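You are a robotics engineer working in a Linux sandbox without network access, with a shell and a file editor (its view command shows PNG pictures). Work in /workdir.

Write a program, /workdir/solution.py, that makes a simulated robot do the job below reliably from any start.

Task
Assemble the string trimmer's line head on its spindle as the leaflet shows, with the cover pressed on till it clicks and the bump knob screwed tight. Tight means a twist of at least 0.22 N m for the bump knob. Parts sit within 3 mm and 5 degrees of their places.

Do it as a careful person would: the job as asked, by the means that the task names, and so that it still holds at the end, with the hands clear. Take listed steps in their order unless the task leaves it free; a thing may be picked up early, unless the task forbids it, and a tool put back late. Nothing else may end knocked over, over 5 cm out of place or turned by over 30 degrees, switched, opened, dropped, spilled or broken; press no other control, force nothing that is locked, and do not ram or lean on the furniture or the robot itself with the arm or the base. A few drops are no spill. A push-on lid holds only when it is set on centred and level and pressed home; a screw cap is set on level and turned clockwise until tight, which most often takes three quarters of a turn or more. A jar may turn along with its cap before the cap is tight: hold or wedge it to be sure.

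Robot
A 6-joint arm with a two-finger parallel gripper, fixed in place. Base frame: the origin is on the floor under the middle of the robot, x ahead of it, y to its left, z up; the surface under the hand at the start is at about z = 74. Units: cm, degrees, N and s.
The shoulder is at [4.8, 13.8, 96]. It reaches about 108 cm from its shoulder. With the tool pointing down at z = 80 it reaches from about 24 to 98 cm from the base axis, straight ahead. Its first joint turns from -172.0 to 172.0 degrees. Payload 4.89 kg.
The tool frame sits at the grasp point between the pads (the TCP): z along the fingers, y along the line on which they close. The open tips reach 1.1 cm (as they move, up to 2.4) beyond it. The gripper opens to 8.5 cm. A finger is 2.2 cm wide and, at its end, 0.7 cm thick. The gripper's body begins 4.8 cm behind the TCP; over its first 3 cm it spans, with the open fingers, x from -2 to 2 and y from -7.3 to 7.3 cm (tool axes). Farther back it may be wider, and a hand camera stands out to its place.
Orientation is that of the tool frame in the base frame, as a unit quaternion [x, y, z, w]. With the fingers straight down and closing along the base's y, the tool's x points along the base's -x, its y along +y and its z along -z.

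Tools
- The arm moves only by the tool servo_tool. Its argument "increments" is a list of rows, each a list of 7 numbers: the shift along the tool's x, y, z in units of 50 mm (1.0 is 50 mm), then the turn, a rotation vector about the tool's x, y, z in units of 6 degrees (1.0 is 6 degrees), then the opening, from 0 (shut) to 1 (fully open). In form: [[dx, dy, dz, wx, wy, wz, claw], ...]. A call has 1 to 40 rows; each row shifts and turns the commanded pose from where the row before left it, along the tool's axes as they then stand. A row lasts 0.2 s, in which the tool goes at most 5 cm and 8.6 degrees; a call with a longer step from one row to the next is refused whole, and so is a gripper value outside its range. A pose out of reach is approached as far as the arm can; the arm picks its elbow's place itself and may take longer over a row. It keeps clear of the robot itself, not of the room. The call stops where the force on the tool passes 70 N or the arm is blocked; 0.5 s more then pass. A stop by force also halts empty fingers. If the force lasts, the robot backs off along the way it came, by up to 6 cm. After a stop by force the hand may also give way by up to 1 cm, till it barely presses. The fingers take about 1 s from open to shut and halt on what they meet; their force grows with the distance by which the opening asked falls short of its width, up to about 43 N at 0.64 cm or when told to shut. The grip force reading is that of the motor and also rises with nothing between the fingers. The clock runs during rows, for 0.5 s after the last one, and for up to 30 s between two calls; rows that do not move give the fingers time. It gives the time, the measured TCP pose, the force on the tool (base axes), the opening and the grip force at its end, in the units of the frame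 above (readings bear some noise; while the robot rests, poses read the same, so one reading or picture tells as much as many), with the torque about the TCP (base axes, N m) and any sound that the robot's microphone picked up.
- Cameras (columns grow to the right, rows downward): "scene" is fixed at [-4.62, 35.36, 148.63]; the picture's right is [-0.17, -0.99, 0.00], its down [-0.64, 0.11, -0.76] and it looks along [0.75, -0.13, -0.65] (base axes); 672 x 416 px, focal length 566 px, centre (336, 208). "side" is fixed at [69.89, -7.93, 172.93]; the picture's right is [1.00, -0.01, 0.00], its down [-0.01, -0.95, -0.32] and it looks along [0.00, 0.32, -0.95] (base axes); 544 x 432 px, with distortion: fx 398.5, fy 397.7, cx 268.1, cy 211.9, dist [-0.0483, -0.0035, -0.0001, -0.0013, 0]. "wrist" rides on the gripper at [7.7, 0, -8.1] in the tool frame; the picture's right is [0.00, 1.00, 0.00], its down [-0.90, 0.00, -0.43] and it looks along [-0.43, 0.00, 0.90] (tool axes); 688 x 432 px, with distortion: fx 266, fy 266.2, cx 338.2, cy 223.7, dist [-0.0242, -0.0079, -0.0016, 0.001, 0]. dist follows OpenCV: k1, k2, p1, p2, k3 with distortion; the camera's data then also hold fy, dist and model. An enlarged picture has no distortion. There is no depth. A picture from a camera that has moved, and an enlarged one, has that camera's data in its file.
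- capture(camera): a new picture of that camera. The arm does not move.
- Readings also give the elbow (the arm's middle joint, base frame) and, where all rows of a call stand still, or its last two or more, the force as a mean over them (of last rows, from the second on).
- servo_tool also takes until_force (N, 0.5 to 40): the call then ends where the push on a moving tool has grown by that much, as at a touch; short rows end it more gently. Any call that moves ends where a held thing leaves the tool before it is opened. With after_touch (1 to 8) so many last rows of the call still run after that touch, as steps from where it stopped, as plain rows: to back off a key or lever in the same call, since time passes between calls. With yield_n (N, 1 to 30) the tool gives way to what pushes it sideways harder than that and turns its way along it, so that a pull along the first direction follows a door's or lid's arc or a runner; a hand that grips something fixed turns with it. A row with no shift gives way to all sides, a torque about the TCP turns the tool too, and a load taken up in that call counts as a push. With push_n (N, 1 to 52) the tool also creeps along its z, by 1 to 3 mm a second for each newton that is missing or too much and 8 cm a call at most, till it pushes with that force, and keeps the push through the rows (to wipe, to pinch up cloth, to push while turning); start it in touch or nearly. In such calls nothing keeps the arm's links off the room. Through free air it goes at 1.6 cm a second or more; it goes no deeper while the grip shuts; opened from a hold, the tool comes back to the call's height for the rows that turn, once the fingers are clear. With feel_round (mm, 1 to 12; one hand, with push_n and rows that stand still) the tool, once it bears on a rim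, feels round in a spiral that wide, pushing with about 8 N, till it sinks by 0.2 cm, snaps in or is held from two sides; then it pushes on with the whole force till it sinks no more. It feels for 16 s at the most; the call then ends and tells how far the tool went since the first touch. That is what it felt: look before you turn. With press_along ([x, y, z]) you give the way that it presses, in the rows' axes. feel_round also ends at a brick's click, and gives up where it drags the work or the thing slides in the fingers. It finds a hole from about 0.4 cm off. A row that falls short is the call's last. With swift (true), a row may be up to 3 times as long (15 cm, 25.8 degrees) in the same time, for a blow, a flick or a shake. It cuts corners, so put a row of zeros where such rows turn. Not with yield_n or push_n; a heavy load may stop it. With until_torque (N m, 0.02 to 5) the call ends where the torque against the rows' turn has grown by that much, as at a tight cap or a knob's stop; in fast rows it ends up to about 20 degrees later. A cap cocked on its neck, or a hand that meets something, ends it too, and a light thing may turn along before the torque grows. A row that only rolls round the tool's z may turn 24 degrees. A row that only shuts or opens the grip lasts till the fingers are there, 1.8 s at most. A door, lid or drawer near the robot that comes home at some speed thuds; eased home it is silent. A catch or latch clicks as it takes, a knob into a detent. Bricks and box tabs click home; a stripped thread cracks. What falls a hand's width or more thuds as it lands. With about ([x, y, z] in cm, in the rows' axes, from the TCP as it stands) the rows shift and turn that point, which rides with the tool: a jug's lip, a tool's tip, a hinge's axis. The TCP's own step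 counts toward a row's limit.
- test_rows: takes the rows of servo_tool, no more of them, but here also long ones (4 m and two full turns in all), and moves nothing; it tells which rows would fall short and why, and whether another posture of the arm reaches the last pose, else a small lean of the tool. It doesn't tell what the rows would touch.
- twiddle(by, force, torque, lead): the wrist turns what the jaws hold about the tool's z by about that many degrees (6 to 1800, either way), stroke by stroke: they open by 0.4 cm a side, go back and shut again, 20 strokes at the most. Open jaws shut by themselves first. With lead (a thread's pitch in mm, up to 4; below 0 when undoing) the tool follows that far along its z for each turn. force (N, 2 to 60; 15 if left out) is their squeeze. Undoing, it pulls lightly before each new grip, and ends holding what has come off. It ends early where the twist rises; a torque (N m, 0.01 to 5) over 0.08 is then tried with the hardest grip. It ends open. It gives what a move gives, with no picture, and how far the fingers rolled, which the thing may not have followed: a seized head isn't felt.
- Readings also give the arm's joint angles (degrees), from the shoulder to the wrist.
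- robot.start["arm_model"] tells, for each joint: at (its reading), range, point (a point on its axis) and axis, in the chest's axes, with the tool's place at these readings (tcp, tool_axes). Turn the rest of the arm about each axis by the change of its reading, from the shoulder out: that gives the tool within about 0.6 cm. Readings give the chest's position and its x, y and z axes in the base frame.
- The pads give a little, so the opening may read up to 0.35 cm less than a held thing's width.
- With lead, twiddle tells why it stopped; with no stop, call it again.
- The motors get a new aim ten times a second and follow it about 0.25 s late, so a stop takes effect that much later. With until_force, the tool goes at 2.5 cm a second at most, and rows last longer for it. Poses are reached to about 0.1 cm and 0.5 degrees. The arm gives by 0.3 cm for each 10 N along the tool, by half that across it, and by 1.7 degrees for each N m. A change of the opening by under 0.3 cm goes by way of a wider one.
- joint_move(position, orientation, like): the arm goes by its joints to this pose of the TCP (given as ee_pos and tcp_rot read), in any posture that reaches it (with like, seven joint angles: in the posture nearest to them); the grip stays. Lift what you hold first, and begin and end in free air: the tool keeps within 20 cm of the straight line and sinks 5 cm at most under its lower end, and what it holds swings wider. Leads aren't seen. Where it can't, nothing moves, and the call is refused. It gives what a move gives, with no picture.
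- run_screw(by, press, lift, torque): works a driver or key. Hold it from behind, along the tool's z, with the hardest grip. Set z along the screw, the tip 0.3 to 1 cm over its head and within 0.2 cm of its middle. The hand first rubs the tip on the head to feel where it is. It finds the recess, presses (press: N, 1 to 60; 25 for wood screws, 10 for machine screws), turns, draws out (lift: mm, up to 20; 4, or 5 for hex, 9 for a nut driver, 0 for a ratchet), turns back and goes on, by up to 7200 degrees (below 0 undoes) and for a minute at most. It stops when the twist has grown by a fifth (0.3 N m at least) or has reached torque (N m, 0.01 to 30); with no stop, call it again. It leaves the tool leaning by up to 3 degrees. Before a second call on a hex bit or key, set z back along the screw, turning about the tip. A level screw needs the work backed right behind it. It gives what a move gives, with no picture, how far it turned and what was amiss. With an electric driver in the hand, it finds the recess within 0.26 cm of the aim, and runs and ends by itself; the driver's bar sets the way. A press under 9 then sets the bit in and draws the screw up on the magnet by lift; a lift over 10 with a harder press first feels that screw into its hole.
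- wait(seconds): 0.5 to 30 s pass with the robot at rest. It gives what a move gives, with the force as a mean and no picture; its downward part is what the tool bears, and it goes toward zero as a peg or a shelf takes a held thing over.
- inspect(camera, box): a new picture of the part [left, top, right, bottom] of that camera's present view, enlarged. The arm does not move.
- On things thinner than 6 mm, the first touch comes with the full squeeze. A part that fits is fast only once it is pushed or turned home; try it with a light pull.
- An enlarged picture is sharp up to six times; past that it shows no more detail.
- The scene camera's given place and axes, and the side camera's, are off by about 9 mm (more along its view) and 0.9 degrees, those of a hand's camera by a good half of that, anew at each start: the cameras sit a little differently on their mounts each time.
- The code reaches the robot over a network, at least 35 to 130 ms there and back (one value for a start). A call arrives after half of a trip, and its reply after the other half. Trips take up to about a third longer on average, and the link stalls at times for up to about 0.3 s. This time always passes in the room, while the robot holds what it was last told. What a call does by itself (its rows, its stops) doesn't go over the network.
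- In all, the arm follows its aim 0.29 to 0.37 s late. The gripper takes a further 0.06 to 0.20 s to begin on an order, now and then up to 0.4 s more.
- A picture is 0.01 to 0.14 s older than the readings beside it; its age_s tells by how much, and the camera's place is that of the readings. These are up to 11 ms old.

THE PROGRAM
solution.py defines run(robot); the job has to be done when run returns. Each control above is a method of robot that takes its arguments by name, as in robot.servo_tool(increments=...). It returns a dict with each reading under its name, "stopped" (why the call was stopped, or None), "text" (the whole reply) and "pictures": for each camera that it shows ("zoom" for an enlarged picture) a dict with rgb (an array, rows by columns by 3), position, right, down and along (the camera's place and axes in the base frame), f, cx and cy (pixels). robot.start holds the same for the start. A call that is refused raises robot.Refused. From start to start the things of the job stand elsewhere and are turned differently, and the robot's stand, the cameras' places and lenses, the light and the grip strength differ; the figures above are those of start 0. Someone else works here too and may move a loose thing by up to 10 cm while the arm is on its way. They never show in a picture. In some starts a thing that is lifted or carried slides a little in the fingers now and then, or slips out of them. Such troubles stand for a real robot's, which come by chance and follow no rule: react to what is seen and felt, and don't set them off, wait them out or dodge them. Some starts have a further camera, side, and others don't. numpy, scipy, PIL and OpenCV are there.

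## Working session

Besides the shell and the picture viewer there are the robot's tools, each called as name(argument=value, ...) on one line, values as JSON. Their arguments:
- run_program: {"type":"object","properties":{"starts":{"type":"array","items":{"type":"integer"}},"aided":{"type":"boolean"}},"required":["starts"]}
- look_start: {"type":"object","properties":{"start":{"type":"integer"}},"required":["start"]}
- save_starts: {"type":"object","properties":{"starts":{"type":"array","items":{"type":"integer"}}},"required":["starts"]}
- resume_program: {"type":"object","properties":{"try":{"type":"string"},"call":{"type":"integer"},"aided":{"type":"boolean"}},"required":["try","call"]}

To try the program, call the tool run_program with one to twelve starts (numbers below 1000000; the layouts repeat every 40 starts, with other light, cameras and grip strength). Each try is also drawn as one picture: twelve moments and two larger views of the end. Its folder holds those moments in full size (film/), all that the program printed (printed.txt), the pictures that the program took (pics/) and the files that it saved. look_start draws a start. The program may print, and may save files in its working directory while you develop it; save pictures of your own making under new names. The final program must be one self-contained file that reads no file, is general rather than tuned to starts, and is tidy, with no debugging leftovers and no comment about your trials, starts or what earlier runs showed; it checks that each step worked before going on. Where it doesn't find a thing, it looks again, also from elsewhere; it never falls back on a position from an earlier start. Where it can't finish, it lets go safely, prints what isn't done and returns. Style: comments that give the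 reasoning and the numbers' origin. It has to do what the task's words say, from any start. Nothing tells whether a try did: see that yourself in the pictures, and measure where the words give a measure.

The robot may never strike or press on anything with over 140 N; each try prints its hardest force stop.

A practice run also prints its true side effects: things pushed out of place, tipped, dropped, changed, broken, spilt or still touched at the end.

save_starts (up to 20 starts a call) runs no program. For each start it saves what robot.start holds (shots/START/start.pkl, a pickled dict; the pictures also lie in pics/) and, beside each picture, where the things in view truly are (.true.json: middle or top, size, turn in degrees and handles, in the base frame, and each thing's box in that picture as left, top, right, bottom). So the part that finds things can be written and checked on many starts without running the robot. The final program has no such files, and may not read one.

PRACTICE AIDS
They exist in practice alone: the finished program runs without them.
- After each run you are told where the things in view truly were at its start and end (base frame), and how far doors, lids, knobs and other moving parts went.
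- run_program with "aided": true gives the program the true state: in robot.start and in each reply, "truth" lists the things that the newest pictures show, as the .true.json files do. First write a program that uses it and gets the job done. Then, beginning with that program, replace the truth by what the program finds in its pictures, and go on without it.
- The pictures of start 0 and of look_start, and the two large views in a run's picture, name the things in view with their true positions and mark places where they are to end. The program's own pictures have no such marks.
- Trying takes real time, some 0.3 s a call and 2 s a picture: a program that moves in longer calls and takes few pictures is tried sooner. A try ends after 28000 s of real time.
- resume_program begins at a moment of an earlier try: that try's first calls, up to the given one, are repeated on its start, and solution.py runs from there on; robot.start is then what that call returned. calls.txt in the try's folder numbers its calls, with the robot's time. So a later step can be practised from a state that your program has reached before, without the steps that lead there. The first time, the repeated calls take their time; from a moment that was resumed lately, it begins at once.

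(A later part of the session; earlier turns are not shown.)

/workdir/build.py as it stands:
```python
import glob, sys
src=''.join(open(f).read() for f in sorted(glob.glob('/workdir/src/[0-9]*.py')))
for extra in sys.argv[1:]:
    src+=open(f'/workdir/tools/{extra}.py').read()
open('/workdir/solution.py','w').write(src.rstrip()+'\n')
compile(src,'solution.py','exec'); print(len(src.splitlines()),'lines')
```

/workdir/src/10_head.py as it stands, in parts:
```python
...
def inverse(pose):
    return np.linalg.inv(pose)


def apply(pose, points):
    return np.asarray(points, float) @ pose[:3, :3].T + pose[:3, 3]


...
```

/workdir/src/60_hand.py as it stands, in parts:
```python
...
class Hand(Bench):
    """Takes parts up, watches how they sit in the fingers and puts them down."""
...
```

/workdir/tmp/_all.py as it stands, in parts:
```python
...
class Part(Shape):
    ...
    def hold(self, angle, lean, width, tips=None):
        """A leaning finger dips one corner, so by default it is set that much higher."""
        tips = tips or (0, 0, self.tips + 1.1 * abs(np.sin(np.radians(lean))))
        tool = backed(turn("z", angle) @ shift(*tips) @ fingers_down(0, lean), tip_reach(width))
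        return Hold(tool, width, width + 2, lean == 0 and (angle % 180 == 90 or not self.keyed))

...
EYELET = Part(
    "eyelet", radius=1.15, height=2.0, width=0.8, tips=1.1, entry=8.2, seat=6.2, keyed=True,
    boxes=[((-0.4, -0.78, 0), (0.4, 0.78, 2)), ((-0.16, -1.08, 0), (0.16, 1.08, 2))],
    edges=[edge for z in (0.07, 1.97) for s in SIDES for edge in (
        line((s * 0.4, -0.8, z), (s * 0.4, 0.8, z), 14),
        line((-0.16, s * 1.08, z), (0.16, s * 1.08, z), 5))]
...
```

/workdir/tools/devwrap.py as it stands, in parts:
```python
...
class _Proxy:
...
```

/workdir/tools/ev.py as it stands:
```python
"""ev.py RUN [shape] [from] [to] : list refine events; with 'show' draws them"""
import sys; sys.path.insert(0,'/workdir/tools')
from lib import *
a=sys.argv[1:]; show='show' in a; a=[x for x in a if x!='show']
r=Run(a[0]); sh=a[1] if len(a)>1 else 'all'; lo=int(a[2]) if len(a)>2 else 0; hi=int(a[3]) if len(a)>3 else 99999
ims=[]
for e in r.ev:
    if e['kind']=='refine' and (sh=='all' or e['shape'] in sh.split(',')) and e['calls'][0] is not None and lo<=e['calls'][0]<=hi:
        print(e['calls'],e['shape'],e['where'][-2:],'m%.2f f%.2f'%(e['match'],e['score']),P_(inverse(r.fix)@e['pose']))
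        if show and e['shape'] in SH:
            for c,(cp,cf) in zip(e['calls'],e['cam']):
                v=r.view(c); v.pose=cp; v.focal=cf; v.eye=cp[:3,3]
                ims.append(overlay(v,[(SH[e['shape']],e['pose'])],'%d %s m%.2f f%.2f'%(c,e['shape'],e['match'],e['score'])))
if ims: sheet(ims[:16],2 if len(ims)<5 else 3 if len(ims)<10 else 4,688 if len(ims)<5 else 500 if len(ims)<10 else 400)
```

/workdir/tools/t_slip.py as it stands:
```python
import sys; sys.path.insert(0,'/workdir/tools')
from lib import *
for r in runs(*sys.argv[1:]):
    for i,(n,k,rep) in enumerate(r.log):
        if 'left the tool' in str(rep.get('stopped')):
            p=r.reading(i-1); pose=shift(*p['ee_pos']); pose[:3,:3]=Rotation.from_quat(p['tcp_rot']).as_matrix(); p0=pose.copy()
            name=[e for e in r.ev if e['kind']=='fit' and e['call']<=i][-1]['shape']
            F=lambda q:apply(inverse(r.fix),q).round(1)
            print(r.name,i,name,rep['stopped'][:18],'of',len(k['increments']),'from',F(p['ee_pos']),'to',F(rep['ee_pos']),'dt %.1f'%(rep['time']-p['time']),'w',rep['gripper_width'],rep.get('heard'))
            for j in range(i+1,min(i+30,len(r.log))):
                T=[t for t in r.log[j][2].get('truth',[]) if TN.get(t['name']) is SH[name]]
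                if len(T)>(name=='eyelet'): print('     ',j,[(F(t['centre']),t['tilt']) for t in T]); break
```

run_program(starts=[13,3,6,40,41,42,43,44,45,46,47,48], aided=true)

```text
start 13: the program ran to its end; ended at 540 s after 227 calls; force stops 0; side effects: none; picture: runs/018_start13/film.png
truly, at the start (base frame, cm): line head housing middle [65.2, 49.5, 76.1], turned -156.0 degrees; line eyelet middle [52.7, 57.3, 75.0], turned -88.0 degrees; line eyelet middle [40.8, 53.7, 75.0], turned -99.0 degrees; feed spring middle [57.0, 26.9, 74.7], turned 48.0 degrees; wound line spool middle [93.6, 14.6, 76.0], turned 165.0 degrees; spool cover middle [84.8, 28.1, 75.0], turned 179.0 degrees; bump knob middle [49.4, 36.7, 75.1], turned -9.0 degrees; throttle cable guide middle [32.3, 62.5, 74.9], turned -40.0 degrees; stop switch middle [27.7, 69.1, 74.9], turned -75.0 degrees; vibration damper middle [37.5, 69.3, 74.9], turned -45.0 degrees; vibration damper middle [32.5, 74.2, 74.9], turned -45.0 degrees
truly, at the end (base frame, cm): line head housing middle [68.6, 34.7, 81.1], turned 136.0 degrees; line eyelet middle [72.1, 31.2, 81.2], turned -45.0 degrees; line eyelet middle [65.0, 38.2, 81.2], turned -43.0 degrees; feed spring middle [68.6, 34.7, 80.1], turned 61.0 degrees; wound line spool middle [68.6, 34.7, 81.8], turned 165.0 degrees; spool cover middle [68.6, 34.7, 82.6], turned 179.0 degrees; bump knob middle [68.6, 34.6, 84.9], turned -39.0 degrees; leaflet middle [95.3, 49.8, 87.3], turned -48.0 degrees
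[90] Trying again: a move was cut short (stopped in row 12: the held thing left the tool; the commanded pose is now the measured one)
[226] The line head is assembled, with the cover latched and the knob tight.
[227] cpu 25.5 calls 228 time 539.9

start 3: the program ran to its end; ended at 576 s after 230 calls; force stops 0; side effects: none; picture: runs/018_start3/film.png
truly, at the start (base frame, cm): line head housing middle [21.3, 63.6, 76.1], turned 0.0 degrees; line eyelet middle [39.2, 54.8, 75.0], turned -96.0 degrees; line eyelet middle [1.0, 53.7, 75.0], turned -149.0 degrees; feed spring middle [17.9, 50.6, 74.7], turned -111.0 degrees; wound line spool middle [68.2, 65.6, 76.0], turned 163.0 degrees; spool cover middle [50.5, 66.0, 75.0], turned -125.0 degrees; bump knob middle [46.0, 51.8, 75.1], turned -100.0 degrees
truly, at the end (base frame, cm): line head housing middle [34.0, 63.0, 81.1], turned 0.0 degrees; line eyelet middle [29.0, 63.0, 81.2], turned 0.0 degrees; line eyelet middle [39.0, 63.0, 81.2], turned -180.0 degrees; feed spring middle [34.0, 63.0, 80.1], turned -107.0 degrees; wound line spool middle [34.0, 63.0, 81.8], turned 163.0 degrees; spool cover middle [34.0, 63.0, 82.6], turned -125.0 degrees; bump knob middle [34.0, 63.0, 84.9], turned -154.0 degrees; leaflet middle [38.3, 90.8, 87.3], turned 1.0 degrees
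[197] Trying again: a move was cut short (stopped in row 9: the held thing left the tool; the commanded pose is now the measured one)
[229] The line head is assembled, with the cover latched and the knob tight.
[230] cpu 23.9 calls 231 time 576.1

start 6: the program ran to its end; ended at 584 s after 246 calls; force stops 0; side effects: none; picture: runs/018_start6/film.png
truly, at the start (base frame, cm): line head housing middle [-1.0, 72.1, 76.1], turned 1.0 degrees; line eyelet middle [20.1, 48.9, 75.0], turned -152.0 degrees; line eyelet middle [8.4, 59.7, 75.0], turned -159.0 degrees; feed spring middle [18.4, 70.7, 74.7], turned -135.0 degrees; wound line spool middle [61.3, 55.1, 76.0], turned 38.0 degrees; spool cover middle [43.9, 52.4, 75.0], turned -112.0 degrees; bump knob middle [48.3, 72.3, 75.1], turned -20.0 degrees
truly, at the end (base frame, cm): line head housing middle [29.0, 58.0, 81.1], turned 0.0 degrees; line eyelet middle [24.1, 58.0, 81.2], turned 0.0 degrees; line eyelet middle [34.1, 58.0, 81.2], turned -180.0 degrees; feed spring middle [29.0, 58.0, 80.1], turned -60.0 degrees; wound line spool middle [29.0, 58.0, 81.8], turned 38.0 degrees; spool cover middle [29.0, 58.0, 82.6], turned -111.0 degrees; bump knob middle [29.0, 58.0, 84.9], turned -48.0 degrees; leaflet middle [27.5, 92.0, 87.3], turned 1.0 degrees
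[105] Trying again: a move was cut short (stopped in row 13: the held thing left the tool; the commanded pose is now the measured one)
[245] The line head is assembled, with the cover latched and the knob tight.
[246] cpu 32.7 calls 247 time 583.9

start 40: the program ran to its end; ended at 508 s after 208 calls; force stops 0; side effects: none; picture: runs/018_start40/film.png
truly, at the start (base frame, cm): line head housing middle [49.9, 53.3, 76.1], turned -137.0 degrees; line eyelet middle [43.3, 29.8, 75.0], turned -74.0 degrees; line eyelet middle [56.4, 48.3, 75.0], turned -54.0 degrees; feed spring middle [58.6, 25.0, 74.7], turned 82.0 degrees; wound line spool middle [80.5, 3.8, 76.0], turned -39.0 degrees; spool cover middle [84.0, 23.7, 75.0], turned -58.0 degrees; bump knob middle [67.5, 11.9, 75.1], turned -142.0 degrees; throttle cable guide middle [32.3, 55.5, 74.9], turned -40.0 degrees; vibration damper middle [37.5, 62.2, 74.9], turned -45.0 degrees; stop switch middle [27.7, 62.0, 74.9], turned -75.0 degrees; handle thumb screw middle [44.7, 68.4, 76.3], turned -45.0 degrees; vibration damper middle [32.5, 67.2, 74.9], turned -45.0 degrees; screw block middle [42.4, 70.7, 75.3], turned -45.0 degrees
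truly, at the end (base frame, cm): line head housing middle [68.6, 27.6, 81.1], turned 135.0 degrees; line eyelet middle [65.1, 31.2, 81.2], turned -45.0 degrees; line eyelet middle [72.1, 24.1, 81.2], turned -46.0 degrees; feed spring middle [68.7, 27.6, 80.1], turned 82.0 degrees; wound line spool middle [68.6, 27.6, 81.8], turned -39.0 degrees; spool cover middle [68.6, 27.6, 82.6], turned -59.0 degrees; bump knob middle [68.6, 27.6, 84.9], turned -174.0 degrees; leaflet middle [92.3, 47.5, 87.3], turned -46.0 degrees
[207] The line head is assembled, with the cover latched and the knob tight.
[208] cpu 19.5 calls 209 time 508.0

start 41: the program ran to its end; ended at 706 s after 321 calls; force stops 0; side effects: none; picture: runs/018_start41/film.png
truly, at the start (base frame, cm): line head housing middle [54.8, 46.5, 76.1], turned 44.0 degrees; line eyelet middle [51.9, 26.8, 75.0], turned 121.0 degrees; line eyelet middle [36.1, 43.3, 75.0], turned 43.0 degrees; feed spring middle [85.1, 35.6, 74.7], turned -28.0 degrees; wound line spool middle [86.9, 18.9, 76.0], turned 41.0 degrees; spool cover middle [105.6, 11.2, 75.0], turned 33.0 degrees; bump knob middle [75.3, 4.8, 75.1], turned 69.0 degrees; throttle cable guide middle [32.3, 55.5, 74.9], turned -40.0 degrees
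truly, at the end (base frame, cm): line head housing middle [68.6, 27.6, 81.1], turned -45.0 degrees; line eyelet middle [72.2, 24.1, 81.2], turned 135.0 degrees; line eyelet middle [65.2, 31.1, 81.2], turned -45.0 degrees; feed spring middle [68.7, 27.5, 80.1], turned -14.0 degrees; wound line spool middle [68.7, 27.6, 81.8], turned 41.0 degrees; spool cover middle [68.7, 27.6, 82.6], turned 45.0 degrees; bump knob middle [68.6, 27.6, 84.9], turned 42.0 degrees; leaflet middle [90.4, 52.9, 87.3], turned -42.0 degrees
[130] Trying again: a move was cut short (stopped in row 7: the held thing left the tool; the commanded pose is now the measured one)
[211] Trying again: a move was cut short (stopped in row 10: the held thing left the tool; the commanded pose is now the measured one)
[238] Trying again: a move was cut short (stopped in row 8: the held thing left the tool; the commanded pose is now the measured one)
[320] The line head is assembled, with the cover latched and the knob tight.
[321] cpu 49.2 calls 322 time 706.4

start 42: the program ran to its end; ended at 624 s after 261 calls; force stops 0; side effects: none; picture: runs/018_start42/film.png
truly, at the start (base frame, cm): line head housing middle [62.8, 40.8, 76.1], turned -135.0 degrees; line eyelet middle [48.3, 30.1, 75.0], turned -146.0 degrees; line eyelet middle [34.5, 43.0, 75.0], turned -31.0 degrees; feed spring middle [47.5, 36.2, 74.7], turned -150.0 degrees; wound line spool middle [51.9, 21.5, 76.0], turned -31.0 degrees; spool cover middle [99.2, 25.4, 75.0], turned -27.0 degrees; bump knob middle [72.0, 3.7, 75.1], turned 76.0 degrees
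truly, at the end (base frame, cm): line head housing middle [65.1, 24.0, 81.1], turned 134.0 degrees; line eyelet middle [61.6, 27.7, 81.2], turned 134.0 degrees; line eyelet middle [68.5, 20.4, 81.2], turned -46.0 degrees; feed spring middle [65.1, 24.0, 80.1], turned -148.0 degrees; wound line spool middle [65.0, 24.0, 81.8], turned -61.0 degrees; spool cover middle [65.1, 24.0, 82.6], turned -27.0 degrees; bump knob middle [65.1, 24.0, 84.9], turned 57.0 degrees; leaflet middle [81.2, 53.6, 87.3], turned -51.0 degrees
[109] Trying again: the spring is no longer where it was
[157] Trying again: a move was cut short (stopped in row 11: the held thing left the tool; the commanded pose is now the measured one)
[260] The line head is assembled, with the cover latched and the knob tight.
[261] cpu 37.3 calls 262 time 623.8

start 43: the program ran to its end; ended at 646 s after 302 calls; force stops 0; side effects: none; picture: runs/018_start43/film.png
truly, at the start (base frame, cm): line head housing middle [21.3, 63.6, 76.1], turned 0.0 degrees; line eyelet middle [39.2, 54.8, 75.0], turned -96.0 degrees; line eyelet middle [1.0, 53.7, 75.0], turned -149.0 degrees; feed spring middle [17.9, 50.6, 74.7], turned -111.0 degrees; wound line spool middle [68.2, 65.6, 76.0], turned 163.0 degrees; spool cover middle [50.5, 66.0, 75.0], turned -125.0 degrees; bump knob middle [46.0, 51.8, 75.1], turned -100.0 degrees; throttle cable guide middle [-11.4, 57.1, 74.9], turned 5.0 degrees
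truly, at the end (base frame, cm): line head housing middle [34.0, 63.0, 81.1], turned 0.0 degrees; line eyelet middle [29.0, 63.0, 81.2], turned 0.0 degrees; line eyelet middle [39.0, 63.0, 81.2], turned -180.0 degrees; feed spring middle [34.0, 63.1, 80.1], turned -110.0 degrees; wound line spool middle [34.0, 63.0, 81.8], turned 164.0 degrees; spool cover middle [34.0, 63.0, 82.6], turned -125.0 degrees; bump knob middle [34.0, 63.0, 84.9], turned -135.0 degrees; leaflet middle [38.3, 90.8, 87.3], turned 1.0 degrees
[116] Trying again: a move was cut short (stopped in row 8: the held thing left the tool; the commanded pose is now the measured one)
[199] Trying again: a move was cut short (stopped in row 8: the held thing left the tool; the commanded pose is now the measured one)
[301] The line head is assembled, with the cover latched and the knob tight.
[302] cpu 41.3 calls 303 time 645.8

start 44: the program ran to its end; ended at 616 s after 268 calls; force stops 0; side effects: none; picture: runs/018_start44/film.png
truly, at the start (base frame, cm): line head housing middle [4.6, 69.7, 76.1], turned -167.0 degrees; line eyelet middle [25.4, 80.8, 75.0], turned 54.0 degrees; line eyelet middle [1.0, 52.1, 75.0], turned 13.0 degrees; feed spring middle [21.0, 75.7, 74.7], turned -109.0 degrees; wound line spool middle [73.8, 61.8, 76.0], turned 129.0 degrees; spool cover middle [63.4, 78.3, 75.0], turned 45.0 degrees; bump knob middle [32.3, 59.2, 75.1], turned 139.0 degrees
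truly, at the end (base frame, cm): line head housing middle [39.0, 68.0, 81.1], turned -180.0 degrees; line eyelet middle [44.0, 68.1, 81.2], turned 0.0 degrees; line eyelet middle [34.0, 68.0, 81.2], turned 0.0 degrees; feed spring middle [39.0, 68.1, 80.1], turned -108.0 degrees; wound line spool middle [39.0, 68.0, 81.8], turned 129.0 degrees; spool cover middle [39.0, 68.0, 82.6], turned 45.0 degrees; bump knob middle [39.0, 68.0, 84.9], turned 130.0 degrees
truly, parts that move: left bar clamp release button slides from 0 (shut) to 5 (open) mm: -0 at the start, -0 to -0 on the way, -0 at the end; left bar clamp sliding jaw slides from 200 (shut) to -100 (open) mm: -0 at the start, -0 to -0 on the way, -0 at the end
[55] Trying again: a move was cut short (stopped in row 9: the held thing left the tool; the commanded pose is now the measured one)
[267] The line head is assembled, with the cover latched and the knob tight.
[268] cpu 32.0 calls 269 time 615.7

start 45: the program ran to its end; ended at 610 s after 280 calls; force stops 0; side effects: none; picture: runs/018_start45/film.png
truly, at the start (base frame, cm): line head housing middle [38.4, 52.0, 76.1], turned 65.0 degrees; line eyelet middle [52.0, 38.6, 75.0], turned -157.0 degrees; line eyelet middle [50.1, 43.0, 75.0], turned -176.0 degrees; feed spring middle [54.0, 55.6, 74.7], turned 144.0 degrees; wound line spool middle [79.6, -4.0, 76.0], turned -78.0 degrees; spool cover middle [92.8, 16.4, 75.0], turned 34.0 degrees; bump knob middle [76.7, 26.5, 75.1], turned 142.0 degrees
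truly, at the end (base frame, cm): line head housing middle [57.9, 31.2, 81.1], turned 134.0 degrees; line eyelet middle [61.5, 27.6, 81.2], turned -45.0 degrees; line eyelet middle [54.5, 34.7, 81.2], turned 134.0 degrees; feed spring middle [57.9, 31.3, 80.1], turned 163.0 degrees; wound line spool middle [57.9, 31.2, 81.8], turned -82.0 degrees; spool cover middle [57.9, 31.2, 82.6], turned 34.0 degrees; bump knob middle [58.0, 31.1, 84.9], turned 112.0 degrees; leaflet middle [79.5, 51.3, 87.3], turned -48.0 degrees
truly, parts that move: left bar clamp release button slides from 0 (shut) to 5 (open) mm: -0 at the start, -0 to -0 on the way, -0 at the end; left bar clamp sliding jaw slides from 200 (shut) to -100 (open) mm: -0 at the start, -0 to -0 on the way, -0 at the end
[128] Trying again: the spring is no longer where it was
[180] Trying again: a move was cut short (stopped in row 9: the held thing left the tool; the commanded pose is now the measured one)
[279] The line head is assembled, with the cover latched and the knob tight.
[280] cpu 42.0 calls 281 time 609.9

start 46: the program ran to its end; ended at 559 s after 251 calls; force stops 0; side effects: none; picture: runs/018_start46/film.png
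truly, at the start (base frame, cm): line head housing middle [-1.0, 72.1, 76.1], turned 1.0 degrees; line eyelet middle [20.1, 48.9, 75.0], turned -152.0 degrees; line eyelet middle [8.4, 59.7, 75.0], turned -159.0 degrees; feed spring middle [18.4, 70.7, 74.7], turned -135.0 degrees; wound line spool middle [61.3, 55.1, 76.0], turned 38.0 degrees; spool cover middle [43.9, 52.4, 75.0], turned -112.0 degrees; bump knob middle [48.3, 72.3, 75.1], turned -20.0 degrees
truly, at the end (base frame, cm): line head housing middle [29.0, 58.0, 81.1], turned 0.0 degrees; line eyelet middle [24.0, 58.1, 81.2], turned -1.0 degrees; line eyelet middle [33.9, 58.0, 81.2], turned -180.0 degrees; feed spring middle [28.9, 58.1, 80.1], turned -59.0 degrees; wound line spool middle [29.0, 58.1, 81.8], turned 39.0 degrees; spool cover middle [29.0, 58.0, 82.6], turned -112.0 degrees; bump knob middle [29.0, 58.0, 84.9], turned -47.0 degrees; leaflet middle [27.5, 92.0, 87.3], turned 1.0 degrees
[98] Trying again: a move was cut short (stopped in row 18: the held thing left the tool; the commanded pose is now the measured one)
[250] The line head is assembled, with the cover latched and the knob tight.
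[251] cpu 28.6 calls 252 time 558.6

start 47: the program ran to its end; ended at 540 s after 213 calls; force stops 0; side effects: none; picture: runs/018_start47/film.png
truly, at the start (base frame, cm): line head housing middle [59.0, 27.8, 76.1], turned -87.0 degrees; line eyelet middle [50.5, 39.6, 75.0], turned -109.0 degrees; line eyelet middle [46.5, 51.7, 75.0], turned 50.0 degrees; feed spring middle [76.5, 41.7, 74.7], turned -141.0 degrees; wound line spool middle [87.7, -2.5, 76.0], turned -44.0 degrees; spool cover middle [86.5, 15.0, 75.0], turned -143.0 degrees; bump knob middle [76.2, 8.0, 75.1], turned -9.0 degrees
truly, at the end (base frame, cm): line head housing middle [75.7, 27.6, 81.1], turned -46.0 degrees; line eyelet middle [79.2, 24.1, 81.2], turned -46.0 degrees; line eyelet middle [72.3, 31.2, 81.2], turned 134.0 degrees; feed spring middle [75.7, 27.7, 80.1], turned 127.0 degrees; wound line spool middle [75.7, 27.6, 81.8], turned -46.0 degrees; spool cover middle [75.7, 27.6, 82.6], turned -146.0 degrees; bump knob middle [75.7, 27.6, 84.9], turned -33.0 degrees; leaflet middle [101.3, 42.5, 87.3], turned -59.0 degrees
[212] The line head is assembled, with the cover latched and the knob tight.
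[213] cpu 21.4 calls 214 time 539.7

start 48: the program ran to its end; ended at 535 s after 217 calls; force stops 0; side effects: none; picture: runs/018_start48/film.png
truly, at the start (base frame, cm): line head housing middle [59.3, 43.3, 76.1], turned 67.0 degrees; line eyelet middle [46.7, 50.6, 75.0], turned -96.0 degrees; line eyelet middle [43.4, 47.0, 75.0], turned -162.0 degrees; feed spring middle [77.0, 20.7, 74.7], turned -150.0 degrees; wound line spool middle [83.0, 12.9, 76.0], turned -124.0 degrees; spool cover middle [60.4, 19.7, 75.0], turned 136.0 degrees; bump knob middle [88.0, 29.8, 75.1], turned -63.0 degrees
truly, at the end (base frame, cm): line head housing middle [68.6, 27.6, 81.1], turned 136.0 degrees; line eyelet middle [72.2, 24.1, 81.2], turned -44.0 degrees; line eyelet middle [65.0, 31.1, 81.2], turned 135.0 degrees; feed spring middle [68.6, 27.6, 80.1], turned 135.0 degrees; wound line spool middle [68.6, 27.6, 81.8], turned -124.0 degrees; spool cover middle [68.6, 27.6, 82.6], turned 136.0 degrees; bump knob middle [68.6, 27.6, 84.9], turned -65.0 degrees
[133] Trying again: the spool is no longer where it was
[216] The line head is assembled, with the cover latched and the knob tight.
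[217] cpu 27.1 calls 218 time 535.0
```

```bash
cd /workdir; python tools/t_slip.py '018*' | cut -c1-170; grep -h "left the tool" runs/018*/verbose.txt | grep "#" | grep -o "w [0-9.]* \|'mean force.*" | tr '\n' ' '
```

```text
018_start3 197 knob stopped in row 9:  of 16 from [-11.3 -12.1   2.5] to [-7.6 -8.2 11.8] dt 2.5 w 0.0 None
      198 [(array([-8.2, -5.7,  1.1]), 0)]
018_start6 105 eyelet stopped in row 13: of 13 from [-10.1  12.    3.4] to [-0.1  5.  13.2] dt 3.5 w 0.0 None
      106 [(array([-4.2,  7.9,  1.1]), 0), (array([ 0.1, -5. ,  7.3]), 0)]
018_start13 90 eyelet stopped in row 12: of 21 from [-6.1 33.1  3.5] to [-3.2 19.6  8.6] dt 3.1 w 0.0 None
      91 [(array([ 0.1, -5. ,  7.2]), 0), (array([-4. , 26.4,  1. ]), 0)]
018_start41 130 spring stopped in row 7:  of 17 from [17.4 -5.9  2.6] to [12.9 -4.5  8.6] dt 2.4 w 0.0 None
      131 [(array([17.1, -8.9,  0.7]), 0)]
018_start41 211 cover stopped in row 10: of 10 from [ 13.9 -37.5   3.5] to [  4.3 -33.    8.5] dt 3.3 w 0.02 None
      212 [(array([  8. , -34.4,   1. ]), 0)]
018_start41 238 cover stopped in row 8:  of 8 from [  7.6 -34.5   3.4] to [  4.7 -33.    8.5] dt 2.7 w 0.01 None
      239 [(array([  6.4, -34.1,   1. ]), 0)]
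018_start42 157 spool stopped in row 11: of 15 from [-11.2   7.5   4.8] to [-5.2  3.6 17. ] dt 3.1 w 0.0 thud
      158 [(array([-10.1,   8.8,   2. ]), 0)]
018_start43 116 eyelet stopped in row 8:  of 20 from [-10.1 -20.9   3.6] to [ -7.2 -13.6   8.7] dt 2.4 w 0.01 None
      117 [(array([-10.1, -20.8,   1. ]), 0), (array([ 0.1, -4.9,  7.2]), 0)]
018_start43 199 spool stopped in row 8:  of 24 from [  2.6 -34.1   4.8] to [  2.  -26.4   9.7] dt 2.5 w 0.02 None
      200 [(array([  2.1, -35.2,   2. ]), 0)]
018_start44 55 housing stopped in row 9:  of 24 from [ 1.6 34.3  4.1] to [ 1.2 25.7  9.2] dt 2.5 w 0.0 None
      56 [(array([ 1.8, 31.4,  2.1]), 0)]
018_start45 180 spool stopped in row 9:  of 27 from [ -9.7 -40.1   4.7] to [ -7.4 -31.1   9.9] dt 2.6 w 0.01 None
      181 [(array([ -8.7, -35.5,   2. ]), 0)]
018_start46 98 eyelet stopped in row 18: of 26 from [-9.1  8.9  3.5] to [-9.7 10.6  8.6] dt 4.3 w 0.03 None
      99 [(array([-9.5, 10.4,  1.1]), 0), (array([-0.1, -5.1,  7.3]), 0)]
w 0.0  w 0.0  w 0.0  w 0.02  w 0.01  w 0.0  w 0.01  w 0.02  w 0.0  w 0.01  w 0.03  w 0.0  
```

```bash
cd /workdir && cat > tools/dropper.py <<'E'


# ---- development: open the fingers at a random point of a carry
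_DROP = dict(armed=None, done={}, rng=None, p=0.6, lo=0.2, hi=0.85)
_px = _Proxy.__getattr__
def _px2(s, name):
    f = _px(s, name)
    if name != 'servo_tool': return f
    def g(**kw):
        job = _DROP['armed']
        if job is None: return f(**kw)
        _DROP['armed'] = None; rows = [list(r) for r in kw['increments']]; part = job.part
        k = int(len(rows) * _DROP['rng'].uniform(_DROP['lo'], _DROP['hi']))
        rows = rows[:k + 3] + [[0.0] * 7, [0.0] * 7]
        for r in rows[k:]: r[6] = (job.hold.width + 0.8) / 8.5
        f(increments=rows); r = dict(f(increments=[[0.0] * 7] * 6))
        r['stopped'] = 'test drop'
        T = [t for c in ('scene', 'wrist') for t in _px(s, 'capture')(camera=c).get('truth', []) if t['name'].endswith(part.name)]
        T = {tuple(t['centre']): t for t in T}.values()
        print('DROP', part.name, k, len(kw['increments']), [(apply(inverse(job.fixture), t['centre']).round(1).tolist(), t['tilt']) for t in T if part is not EYELET or abs(t['centre'][2] - 81.2) > 0.05])
        return r
    return g
_Proxy.__getattr__ = _px2
_carry = Hand.carry
def _carry2(self, pose):
    if _DROP['rng'] is None: _DROP['rng'] = np.random.default_rng(int(self.robot.start['pictures']['scene']['rgb'].sum()))
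    key = len(self.mounted)
    if key not in _DROP['done'] and self.hold.proper:
        _DROP['done'][key] = 1
        if _DROP['rng'].random() < _DROP['p']: _DROP['armed'] = self
    return _carry(self, pose)
Hand.carry = _carry2
_pr = print
def print(*a):
    _pr(*((' ',) + a if 'test drop' in str(a) else a))
E
python build.py devwrap dropper
```

```text
1398 lines
```

run_program(starts=[49,50,51,52,53,54,55,56], aided=true)

```text
start 49: the program ran to its end; ended at 765 s after 519 calls; force stops 0; side effects: none; picture: runs/019_start49/film.png
truly, at the start (base frame, cm): line head housing middle [57.7, 51.9, 76.1], turned 42.0 degrees; line eyelet middle [47.7, 54.4, 75.0], turned -160.0 degrees; line eyelet middle [30.5, 44.8, 75.0], turned -180.0 degrees; feed spring middle [24.4, 50.5, 74.7], turned -42.0 degrees; wound line spool middle [86.4, 9.9, 76.0], turned 93.0 degrees; spool cover middle [67.7, 18.6, 75.0], turned 155.0 degrees; bump knob middle [74.8, 45.6, 75.1], turned 111.0 degrees; throttle cable guide middle [25.2, 62.5, 74.9], turned -40.0 degrees
truly, at the end (base frame, cm): line head housing middle [61.5, 34.7, 81.1], turned -45.0 degrees; line eyelet middle [65.1, 31.2, 81.2], turned -45.0 degrees; line eyelet middle [58.0, 38.2, 81.2], turned 135.0 degrees; feed spring middle [61.4, 34.7, 80.1], turned -10.0 degrees; wound line spool middle [61.5, 34.7, 81.8], turned 94.0 degrees; spool cover middle [64.0, 26.4, 79.0], turned 158.0 degrees; bump knob middle [74.8, 45.6, 75.1], turned 111.0 degrees; leaflet middle [86.5, 57.6, 87.3], turned -49.0 degrees
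[56] DROP housing 11 18 [([-1.4, 27.9, 2.2], 0)]
[123] DROP eyelet 7 20 [([5.4, 22.1, 1.1], 0), ([-14.8, 29.2, 1.1], 0)]
[202] DROP spring 21 27 [([-4.7, 12.2, 0.8], 0)]
[248] Trying again: the spool is no longer where it was
[296] DROP cover 8 16 [([-4.1, -7.5, 5.1], 50)]
[341] Trying again: the cover was not found
[386] Trying again: the cover was not found
[430] Trying again: the cover was not found
[474] Trying again: the cover was not found
[518] Gave up: the cover was not found. Not done: cover, knob.
[519] cpu 120.1 calls 520 time 764.9

start 50: the program ran to its end; ended at 545 s after 601 calls; force stops 0; side effects: none; picture: runs/019_start50/film.png
truly, at the start (base frame, cm): line head housing middle [4.8, 72.9, 76.1], turned 61.0 degrees; line eyelet middle [31.1, 80.8, 75.0], turned -176.0 degrees; line eyelet middle [1.5, 59.3, 75.0], turned 86.0 degrees; feed spring middle [10.1, 59.1, 74.7], turned -104.0 degrees; wound line spool middle [50.7, 51.7, 76.0], turned -135.0 degrees; spool cover middle [54.8, 75.2, 75.0], turned 106.0 degrees; bump knob middle [18.1, 63.5, 75.1], turned -94.0 degrees
truly, at the end (base frame, cm): line head housing middle [29.0, 63.0, 81.1], turned -1.0 degrees; line eyelet middle [33.9, 73.7, 75.2], turned 2.0 degrees; line eyelet middle [34.0, 62.9, 81.2], turned -1.0 degrees; feed spring middle [10.1, 59.1, 74.7], turned -104.0 degrees; wound line spool middle [50.7, 51.7, 76.0], turned -135.0 degrees; spool cover middle [54.8, 75.2, 75.0], turned 106.0 degrees; bump knob middle [18.1, 63.5, 75.1], turned -94.0 degrees; leaflet middle [28.6, 95.5, 87.3], turned -3.0 degrees
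truly, parts that move: left bar clamp sliding jaw slides from 200 (shut) to -100 (open) mm: -0 at the start, -0 to -0 on the way, -0 at the end
[74] DROP eyelet 6 15 [([10.8, -4.9, 1.2], 90), ([-3.7, 27.5, 1.0], 0)]
[179] Trying again: the eyelet is no longer where it was
[257] Trying again: the hand cannot get at the eyelet
[340] Trying again: the eyelet is no longer where it was
[422] Trying again: the eyelet is no longer where it was
[499] Trying again: the eyelet is no longer where it was
[600] Gave up: the eyelet was not found. Not done: eyelet, spring, spool, cover, knob.
[601] cpu 167.5 calls 602 time 544.6

start 51: the program ran to its end; ended at 703 s after 343 calls; force stops 0; side effects: none; picture: runs/019_start51/film.png
truly, at the start (base frame, cm): line head housing middle [11.4, 66.0, 76.1], turned 125.0 degrees; line eyelet middle [-11.0, 46.3, 75.0], turned -61.0 degrees; line eyelet middle [21.8, 51.4, 75.0], turned -39.0 degrees; feed spring middle [-6.9, 53.4, 74.7], turned -15.0 degrees; wound line spool middle [53.7, 49.6, 76.0], turned -111.0 degrees; spool cover middle [60.1, 69.1, 75.0], turned 3.0 degrees; bump knob middle [41.7, 44.5, 75.1], turned 129.0 degrees; throttle cable guide middle [-16.4, 52.1, 74.9], turned 5.0 degrees; vibration damper middle [-17.5, 60.5, 74.9], turned 0.0 degrees
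truly, at the end (base frame, cm): line head housing middle [29.1, 58.0, 81.1], turned -179.0 degrees; line eyelet middle [34.1, 58.0, 81.2], turned 1.0 degrees; line eyelet middle [24.0, 57.9, 81.2], turned 1.0 degrees; feed spring middle [29.0, 58.0, 80.1], turned 46.0 degrees; wound line spool middle [29.1, 57.9, 81.8], turned -111.0 degrees; spool cover middle [29.1, 58.0, 82.6], turned 12.0 degrees; bump knob middle [29.0, 58.0, 84.9], turned 103.0 degrees; leaflet middle [18.0, 85.4, 87.3], turned 0.0 degrees
[98] DROP eyelet 16 28 [([-4.5, 13.5, 1.0], 0)]
[147] DROP spring 18 25 [([-1.0, 12.3, 0.7], 0)]
[172] Trying again: a move was cut short (stopped in row 7: the held thing left the tool; the commanded pose is now the measured one)
[245] DROP cover 13 23 [([4.4, -13.3, 1.0], 0)]
[264] Trying again: a move was cut short (stopped in row 8: the held thing left the tool; the commanded pose is now the measured one)
[308] DROP knob 4 17 [([-9.4, -9.2, 1.1], 0)]
[342] The line head is assembled, with the cover latched and the knob tight.
[343] cpu 59.5 calls 344 time 702.8

start 52: the program ran to its end; ended at 827 s after 413 calls; force stops 0; side effects: none; picture: runs/019_start52/film.png
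truly, at the start (base frame, cm): line head housing middle [46.5, 59.7, 76.1], turned 90.0 degrees; line eyelet middle [69.7, 49.8, 75.0], turned 165.0 degrees; line eyelet middle [52.6, 48.7, 75.0], turned 170.0 degrees; feed spring middle [63.1, 49.2, 74.7], turned 30.0 degrees; wound line spool middle [101.5, 20.5, 76.0], turned -112.0 degrees; spool cover middle [89.1, 36.5, 75.0], turned 77.0 degrees; bump knob middle [79.4, 24.0, 75.1], turned -31.0 degrees
truly, at the end (base frame, cm): line head housing middle [72.1, 38.2, 81.1], turned 135.0 degrees; line eyelet middle [68.5, 41.7, 81.2], turned 135.0 degrees; line eyelet middle [75.6, 34.7, 81.2], turned -45.0 degrees; feed spring middle [72.2, 38.2, 80.1], turned 30.0 degrees; wound line spool middle [72.1, 38.2, 81.8], turned -112.0 degrees; spool cover middle [72.1, 38.2, 82.6], turned 78.0 degrees; bump knob middle [72.1, 38.2, 84.9], turned -100.0 degrees
[58] DROP housing 18 23 [([-10.9, 33.0, 2.1], 0)]
[135] DROP eyelet 6 17 [([6.6, 9.8, 1.0], 0), ([-6.7, 17.6, 1.0], 180)]
[190] DROP eyelet 5 18 [([2.0, 11.8, 1.0], 0)]
[324] DROP cover 6 16 [([7.8, -12.2, 1.4], 4)]
[368] DROP knob 3 16 [([-3.7, -12.0, 1.1], 0)]
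[412] The line head is assembled, with the cover latched and the knob tight.
[413] cpu 65.1 calls 414 time 826.6

start 53: the program ran to its end; ended at 508 s after 505 calls; force stops 0; side effects: none; picture: runs/019_start53/film.png
truly, at the start (base frame, cm): line head housing middle [65.2, 49.5, 76.1], turned -156.0 degrees; line eyelet middle [52.7, 57.3, 75.0], turned -88.0 degrees; line eyelet middle [40.8, 53.7, 75.0], turned -99.0 degrees; feed spring middle [57.0, 26.9, 74.7], turned 48.0 degrees; wound line spool middle [93.6, 14.6, 76.0], turned 165.0 degrees; spool cover middle [84.8, 28.1, 75.0], turned 179.0 degrees; bump knob middle [49.4, 36.7, 75.1], turned -9.0 degrees; throttle cable guide middle [32.3, 62.5, 74.9], turned -40.0 degrees; vibration damper middle [37.5, 69.3, 74.9], turned -45.0 degrees; stop switch middle [27.7, 69.1, 74.9], turned -75.0 degrees; handle thumb screw middle [44.7, 75.5, 76.3], turned -45.0 degrees; vibration damper middle [32.5, 74.2, 74.9], turned -45.0 degrees; handle thumb screw middle [40.2, 80.0, 76.3], turned -45.0 degrees; screw block middle [42.4, 77.8, 75.3], turned -45.0 degrees
truly, at the end (base frame, cm): line head housing middle [68.6, 34.6, 81.1], turned 136.0 degrees; line eyelet middle [65.0, 38.1, 81.2], turned -46.0 degrees; line eyelet middle [72.2, 31.1, 81.2], turned -44.0 degrees; feed spring middle [68.7, 34.5, 80.1], turned 52.0 degrees; wound line spool middle [93.6, 14.6, 76.0], turned 165.0 degrees; spool cover middle [84.8, 28.1, 75.0], turned 179.0 degrees; bump knob middle [49.4, 36.7, 75.1], turned -9.0 degrees; leaflet middle [95.3, 49.8, 87.3], turned -48.0 degrees
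[43] Trying again: the housing is no longer where it was
[140] DROP spring 4 15 [([-11.4, 0.8, 0.8], 0)]
[178] Trying again: the spring is not seen in its place
[259] Trying again: the spring was not found
[341] Trying again: the spring was not found
[422] Trying again: the spring was not found
[504] Gave up: the spring was not found. Not done: spring, spool, cover, knob.
[505] cpu 111.0 calls 506 time 508.5

start 54: the program ran to its end; ended at 522 s after 578 calls; force stops 0; side effects: none; picture: runs/019_start54/film.png
truly, at the start (base frame, cm): line head housing middle [60.3, 4.6, 76.1], turned 105.0 degrees; line eyelet middle [64.9, 14.2, 75.0], turned -31.0 degrees; line eyelet middle [51.7, -14.6, 75.0], turned -35.0 degrees; feed spring middle [49.3, -1.9, 74.7], turned 22.0 degrees; wound line spool middle [58.1, -43.2, 76.0], turned 28.0 degrees; spool cover middle [64.0, -25.3, 75.0], turned 33.0 degrees; bump knob middle [83.4, -38.0, 75.1], turned 8.0 degrees; leaflet middle [87.0, -11.0, 87.3], turned -88.0 degrees
truly, at the end (base frame, cm): line head housing middle [58.0, -9.0, 81.1], turned 90.0 degrees; line eyelet middle [58.0, -14.0, 81.2], turned -91.0 degrees; line eyelet middle [58.1, -4.0, 81.2], turned -90.0 degrees; feed spring middle [50.9, -4.6, 75.7], turned 90.0 degrees; wound line spool middle [58.1, -43.2, 76.0], turned 28.0 degrees; spool cover middle [64.0, -25.3, 75.0], turned 33.0 degrees; bump knob middle [83.4, -38.0, 75.1], turned 8.0 degrees; leaflet middle [87.0, -11.0, 87.3], turned -88.0 degrees
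[88] Trying again: the hand cannot get at the eyelet
[153] DROP spring 6 14 [([-7.2, 4.3, 1.7], 90)]
[239] Trying again: the spring was not found
[326] Trying again: the spring was not found
[412] Trying again: the spring was not found
[494] Trying again: the spring was not found
[577] Gave up: the spring was not found. Not done: spring, spool, cover, knob.
[578] cpu 144.0 calls 579 time 521.8

start 55: the program ran to its end; ended at 397 s after 332 calls; force stops 0; side effects: none; picture: runs/019_start55/film.png
truly, at the start (base frame, cm): line head housing middle [12.1, 68.9, 76.1], turned 1.0 degrees; line eyelet middle [24.3, 61.5, 75.0], turned -14.0 degrees; line eyelet middle [5.7, 83.8, 75.0], turned -40.0 degrees; feed spring middle [31.1, 55.7, 74.7], turned -20.0 degrees; wound line spool middle [73.2, 53.9, 76.0], turned 23.0 degrees; spool cover middle [60.8, 71.1, 75.0], turned 37.0 degrees; bump knob middle [44.1, 75.8, 75.1], turned 162.0 degrees; throttle cable guide middle [-11.4, 57.1, 74.9], turned 5.0 degrees; vibration damper middle [-12.5, 65.5, 74.9], turned 0.0 degrees; stop switch middle [-19.3, 58.4, 74.9], turned -30.0 degrees; vibration damper middle [-19.5, 65.5, 74.9], turned 0.0 degrees; handle thumb screw middle [-11.8, 75.0, 76.3], turned 0.0 degrees; handle thumb screw middle [-18.2, 75.0, 76.3], turned 0.0 degrees; screw block middle [-15.0, 75.0, 75.3], turned 0.0 degrees
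truly, at the end (base frame, cm): line head housing middle [34.1, 63.0, 81.1], turned 0.0 degrees; line eyelet middle [39.0, 63.1, 81.2], turned 0.0 degrees; line eyelet middle [30.6, 68.6, 75.8], turned -3.0 degrees; feed spring middle [31.1, 55.7, 74.7], turned -20.0 degrees; wound line spool middle [73.2, 53.9, 76.0], turned 23.0 degrees; spool cover middle [60.8, 71.1, 75.0], turned 37.0 degrees; bump knob middle [44.1, 75.8, 75.1], turned 162.0 degrees; leaflet middle [39.2, 95.0, 87.3], turned 9.0 degrees
[80] DROP eyelet 17 25 [([-1.6, 9.8, 1.1], 0), ([5.5, 3.5, 1.9], 0)]
[198] Trying again: the eyelet is no longer where it was
[220] Trying again: the hand cannot get at the eyelet
[241] Trying again: the hand cannot get at the eyelet
[290] Trying again: the hand cannot get at the eyelet
[311] Trying again: the hand cannot get at the eyelet
[331] Gave up: the hand cannot get at the eyelet. Not done: eyelet, spring, spool, cover, knob.
[332] cpu 103.3 calls 333 time 397.2

start 56: the program ran to its end; ended at 577 s after 595 calls; force stops 0; side effects: none; picture: runs/019_start56/film.png
truly, at the start (base frame, cm): line head housing middle [58.3, 36.7, 76.1], turned -95.0 degrees; line eyelet middle [43.7, 37.0, 75.0], turned 163.0 degrees; line eyelet middle [48.1, 55.7, 75.0], turned 167.0 degrees; feed spring middle [86.6, 25.6, 74.7], turned -91.0 degrees; wound line spool middle [91.6, 5.4, 76.0], turned 173.0 degrees; spool cover middle [100.8, 19.3, 75.0], turned 142.0 degrees; bump knob middle [69.5, 21.8, 75.1], turned 143.0 degrees
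truly, at the end (base frame, cm): line head housing middle [72.1, 31.1, 81.1], turned -45.0 degrees; line eyelet middle [68.6, 34.7, 81.2], turned 135.0 degrees; line eyelet middle [75.6, 27.6, 81.2], turned 135.0 degrees; feed spring middle [73.9, 30.3, 81.1], turned -109.0 degrees; wound line spool middle [91.6, 5.4, 76.0], turned 173.0 degrees; spool cover middle [100.8, 19.3, 75.0], turned 142.0 degrees; bump knob middle [69.5, 21.8, 75.1], turned 143.0 degrees
truly, parts that move: left bar clamp sliding jaw slides from 200 (shut) to -100 (open) mm: -0 at the start, -0 to -0 on the way, -0 at the end
[80] DROP eyelet 10 20 [([-16.0, 24.1, 1.0], 0), ([0.1, 18.3, 1.0], 0)]
[141] DROP eyelet 4 18 [([0.1, 14.3, 1.0], 0)]
[197] DROP spring 11 15 [([0.7, -1.9, 7.1], 90)]
[279] Trying again: the spring was not found
[356] Trying again: the spring was not found
[438] Trying again: the spring was not found
[513] Trying again: the spring was not found
[594] Gave up: the spring was not found. Not done: spring, spool, cover, knob.
[595] cpu 132.8 calls 596 time 577.3
```

```bash
cd /workdir && grep -h "seat" runs/018*/verbose.txt runs/019*/verbose.txt | awk '{print $3, $(NF-1)}' | sort | awk '{a[$1]=a[$1]" "$2} END{for(k in a) print k, substr(a[k],1,60)}'; sed -n '/FIT eyelet/,$p' runs/019_start54/verbose.txt | grep -v "#" | sed -n 7,18p | cut -c1-170; grep -h SLID runs/018*/verbose.txt runs/019*/verbose.txt | cut -c1-130 | awk '$0 !~ /\[ *-?0\. +-?0\. +-?0\.[0-9]*\]/ || 1' | head -50; python tools/ev.py 019_start53 spring 176 179 show
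```

```text
eyelet  0.72 0.75 0.77 0.78 0.78 0.78 0.79 0.81 0.81 0.83 0.83 0.83
spool  0.87 0.88 0.89 0.89 0.9 0.9 0.9 0.91 0.91 0.91 0.92 0.93 0.
knob  0.72 0.74 0.75 0.75 0.75 0.76 0.77 0.77 0.78 0.79 0.8 0.8 0
spring  0.66 0.78 0.82 0.82 0.82 0.83 0.84 0.85 0.86 0.87 0.88 0.89
cover  0.79 0.82 0.89 0.9 0.9 0.91 0.91 0.92 0.92 0.92 0.92 0.92 0
housing  0.92 0.93 0.93 0.94 0.94 0.94 0.95 0.95 0.95 0.96 0.96 0.96
[88] Trying again: the hand cannot get at the eyelet
[88]  FIT eyelet
[116]    survey 28 calls spring(-9,7) cover(6,-16) spool(0,-34) eyelet(-6,-6) knob(25,-29)
[116]    hold lean 0 swing 55 w 0.8 room 0.51 proper True
[127]    watch eyelet h9.71 [ 0. -0. -0.] [ 0.  0. -0.] [0.92, 0.96, 0.45, 0.96] 
[130]    watch eyelet h7.17 [-0.    0.   -0.01] [ 0. -0.  0.] [0.72, 0.5, 0.44, 0.86] 
[136]    seat eyelet [ 0.01 -0.02 -0.01] 0.78 True
[136]  FIT spring
[136]    hold lean 0 swing 0 w 3.5 room 1.46 proper True
[153] DROP spring 6 14 [([-7.2, 4.3, 1.7], 90)]
[153]   Trying again: a move was cut short (test drop)
[154]  FIT spring
[52]    watch housing h5.35 [ 0.   -0.    0.19] [-0.   0.  -3.4] [0.94, 0.93, 0.35, 0.94] SLID
[74]    watch eyelet h7.27 [ 0.   -0.   -0.13] [0. 0. 0.] [0.76, 0.5, 0.45, 0.73] SLID
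[152]    watch eyelet h9.55 [0.   0.   0.12] [-0. -0. -0.] [0.97, 0.92, 0.43, 0.97] SLID
[281]    watch knob h12.27 [-0.    0.    0.19] [ 0.  0. -0.] [0.78, 0.76, 0.4, 0.82] SLID
[230]    watch cover h7.58 [ 0.  -0.   0.5] [-0.  0. -0.] [0.34, 0.76, 0.76, 0.76] SLID
[129]    watch eyelet h6.60 [-0.57  0.    0.55] [ 0.  -2.7  0. ] [0.57, 0.43, 0.38, 0.74] SLID
[82]    watch eyelet h6.56 [-0.53  0.    0.52] [-0.  -3.1 -0. ] [0.58, 0.54, 0.43, 0.75] SLID
[80]    watch eyelet h6.99 [-0.   -0.    0.13] [ 0. -0.  0.] [0.72, 0.74, 0.4, 0.76] SLID
[209]    watch cover h12.09 [0.   0.   0.25] [0. 0. 0.] [0.7, 0.69, 0.36, 0.69] SLID
[107]    watch eyelet h4.95 [ 0.19 -0.   -0.24] [ 0.  -0.5  0. ] [0.75, 0.56, 0.43, 0.97] SLID
[53]    watch housing h12.01 [ 0.   -0.    0.29] [ 0.  -0.  -2.1] [0.89, 0.91, 0.55, 0.89] SLID
[54]    watch housing h11.96 [0.   0.01 0.4 ] [ 0.   0.  -3.6] [0.91, 0.92, 0.9, 0.91] SLID
[101]    watch eyelet h6.68 [-0.5  -0.    0.49] [ 0.  -3.4 -0. ] [0.69, 0.61, 0.44, 0.85] SLID
[172]    watch eyelet h9.63 [-0.    0.    0.12] [ 0. -0. -0.] [0.99, 0.95, 0.64, 1.0] SLID
[176, 178] spring ['best_fit', '<genexpr>'] m-1.00 f0.55 (0.06 -0.06 5.25 y0.1 t0.0)
[176, 178] spring ['best_fit', '<genexpr>'] m-1.00 f0.66 (0.07 -0.04 5.80 y0.1 t0.0)
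[176, 178] spring ['best_fit', '<genexpr>'] m-1.00 f0.55 (0.04 -0.06 6.20 y0.1 t0.0)
```

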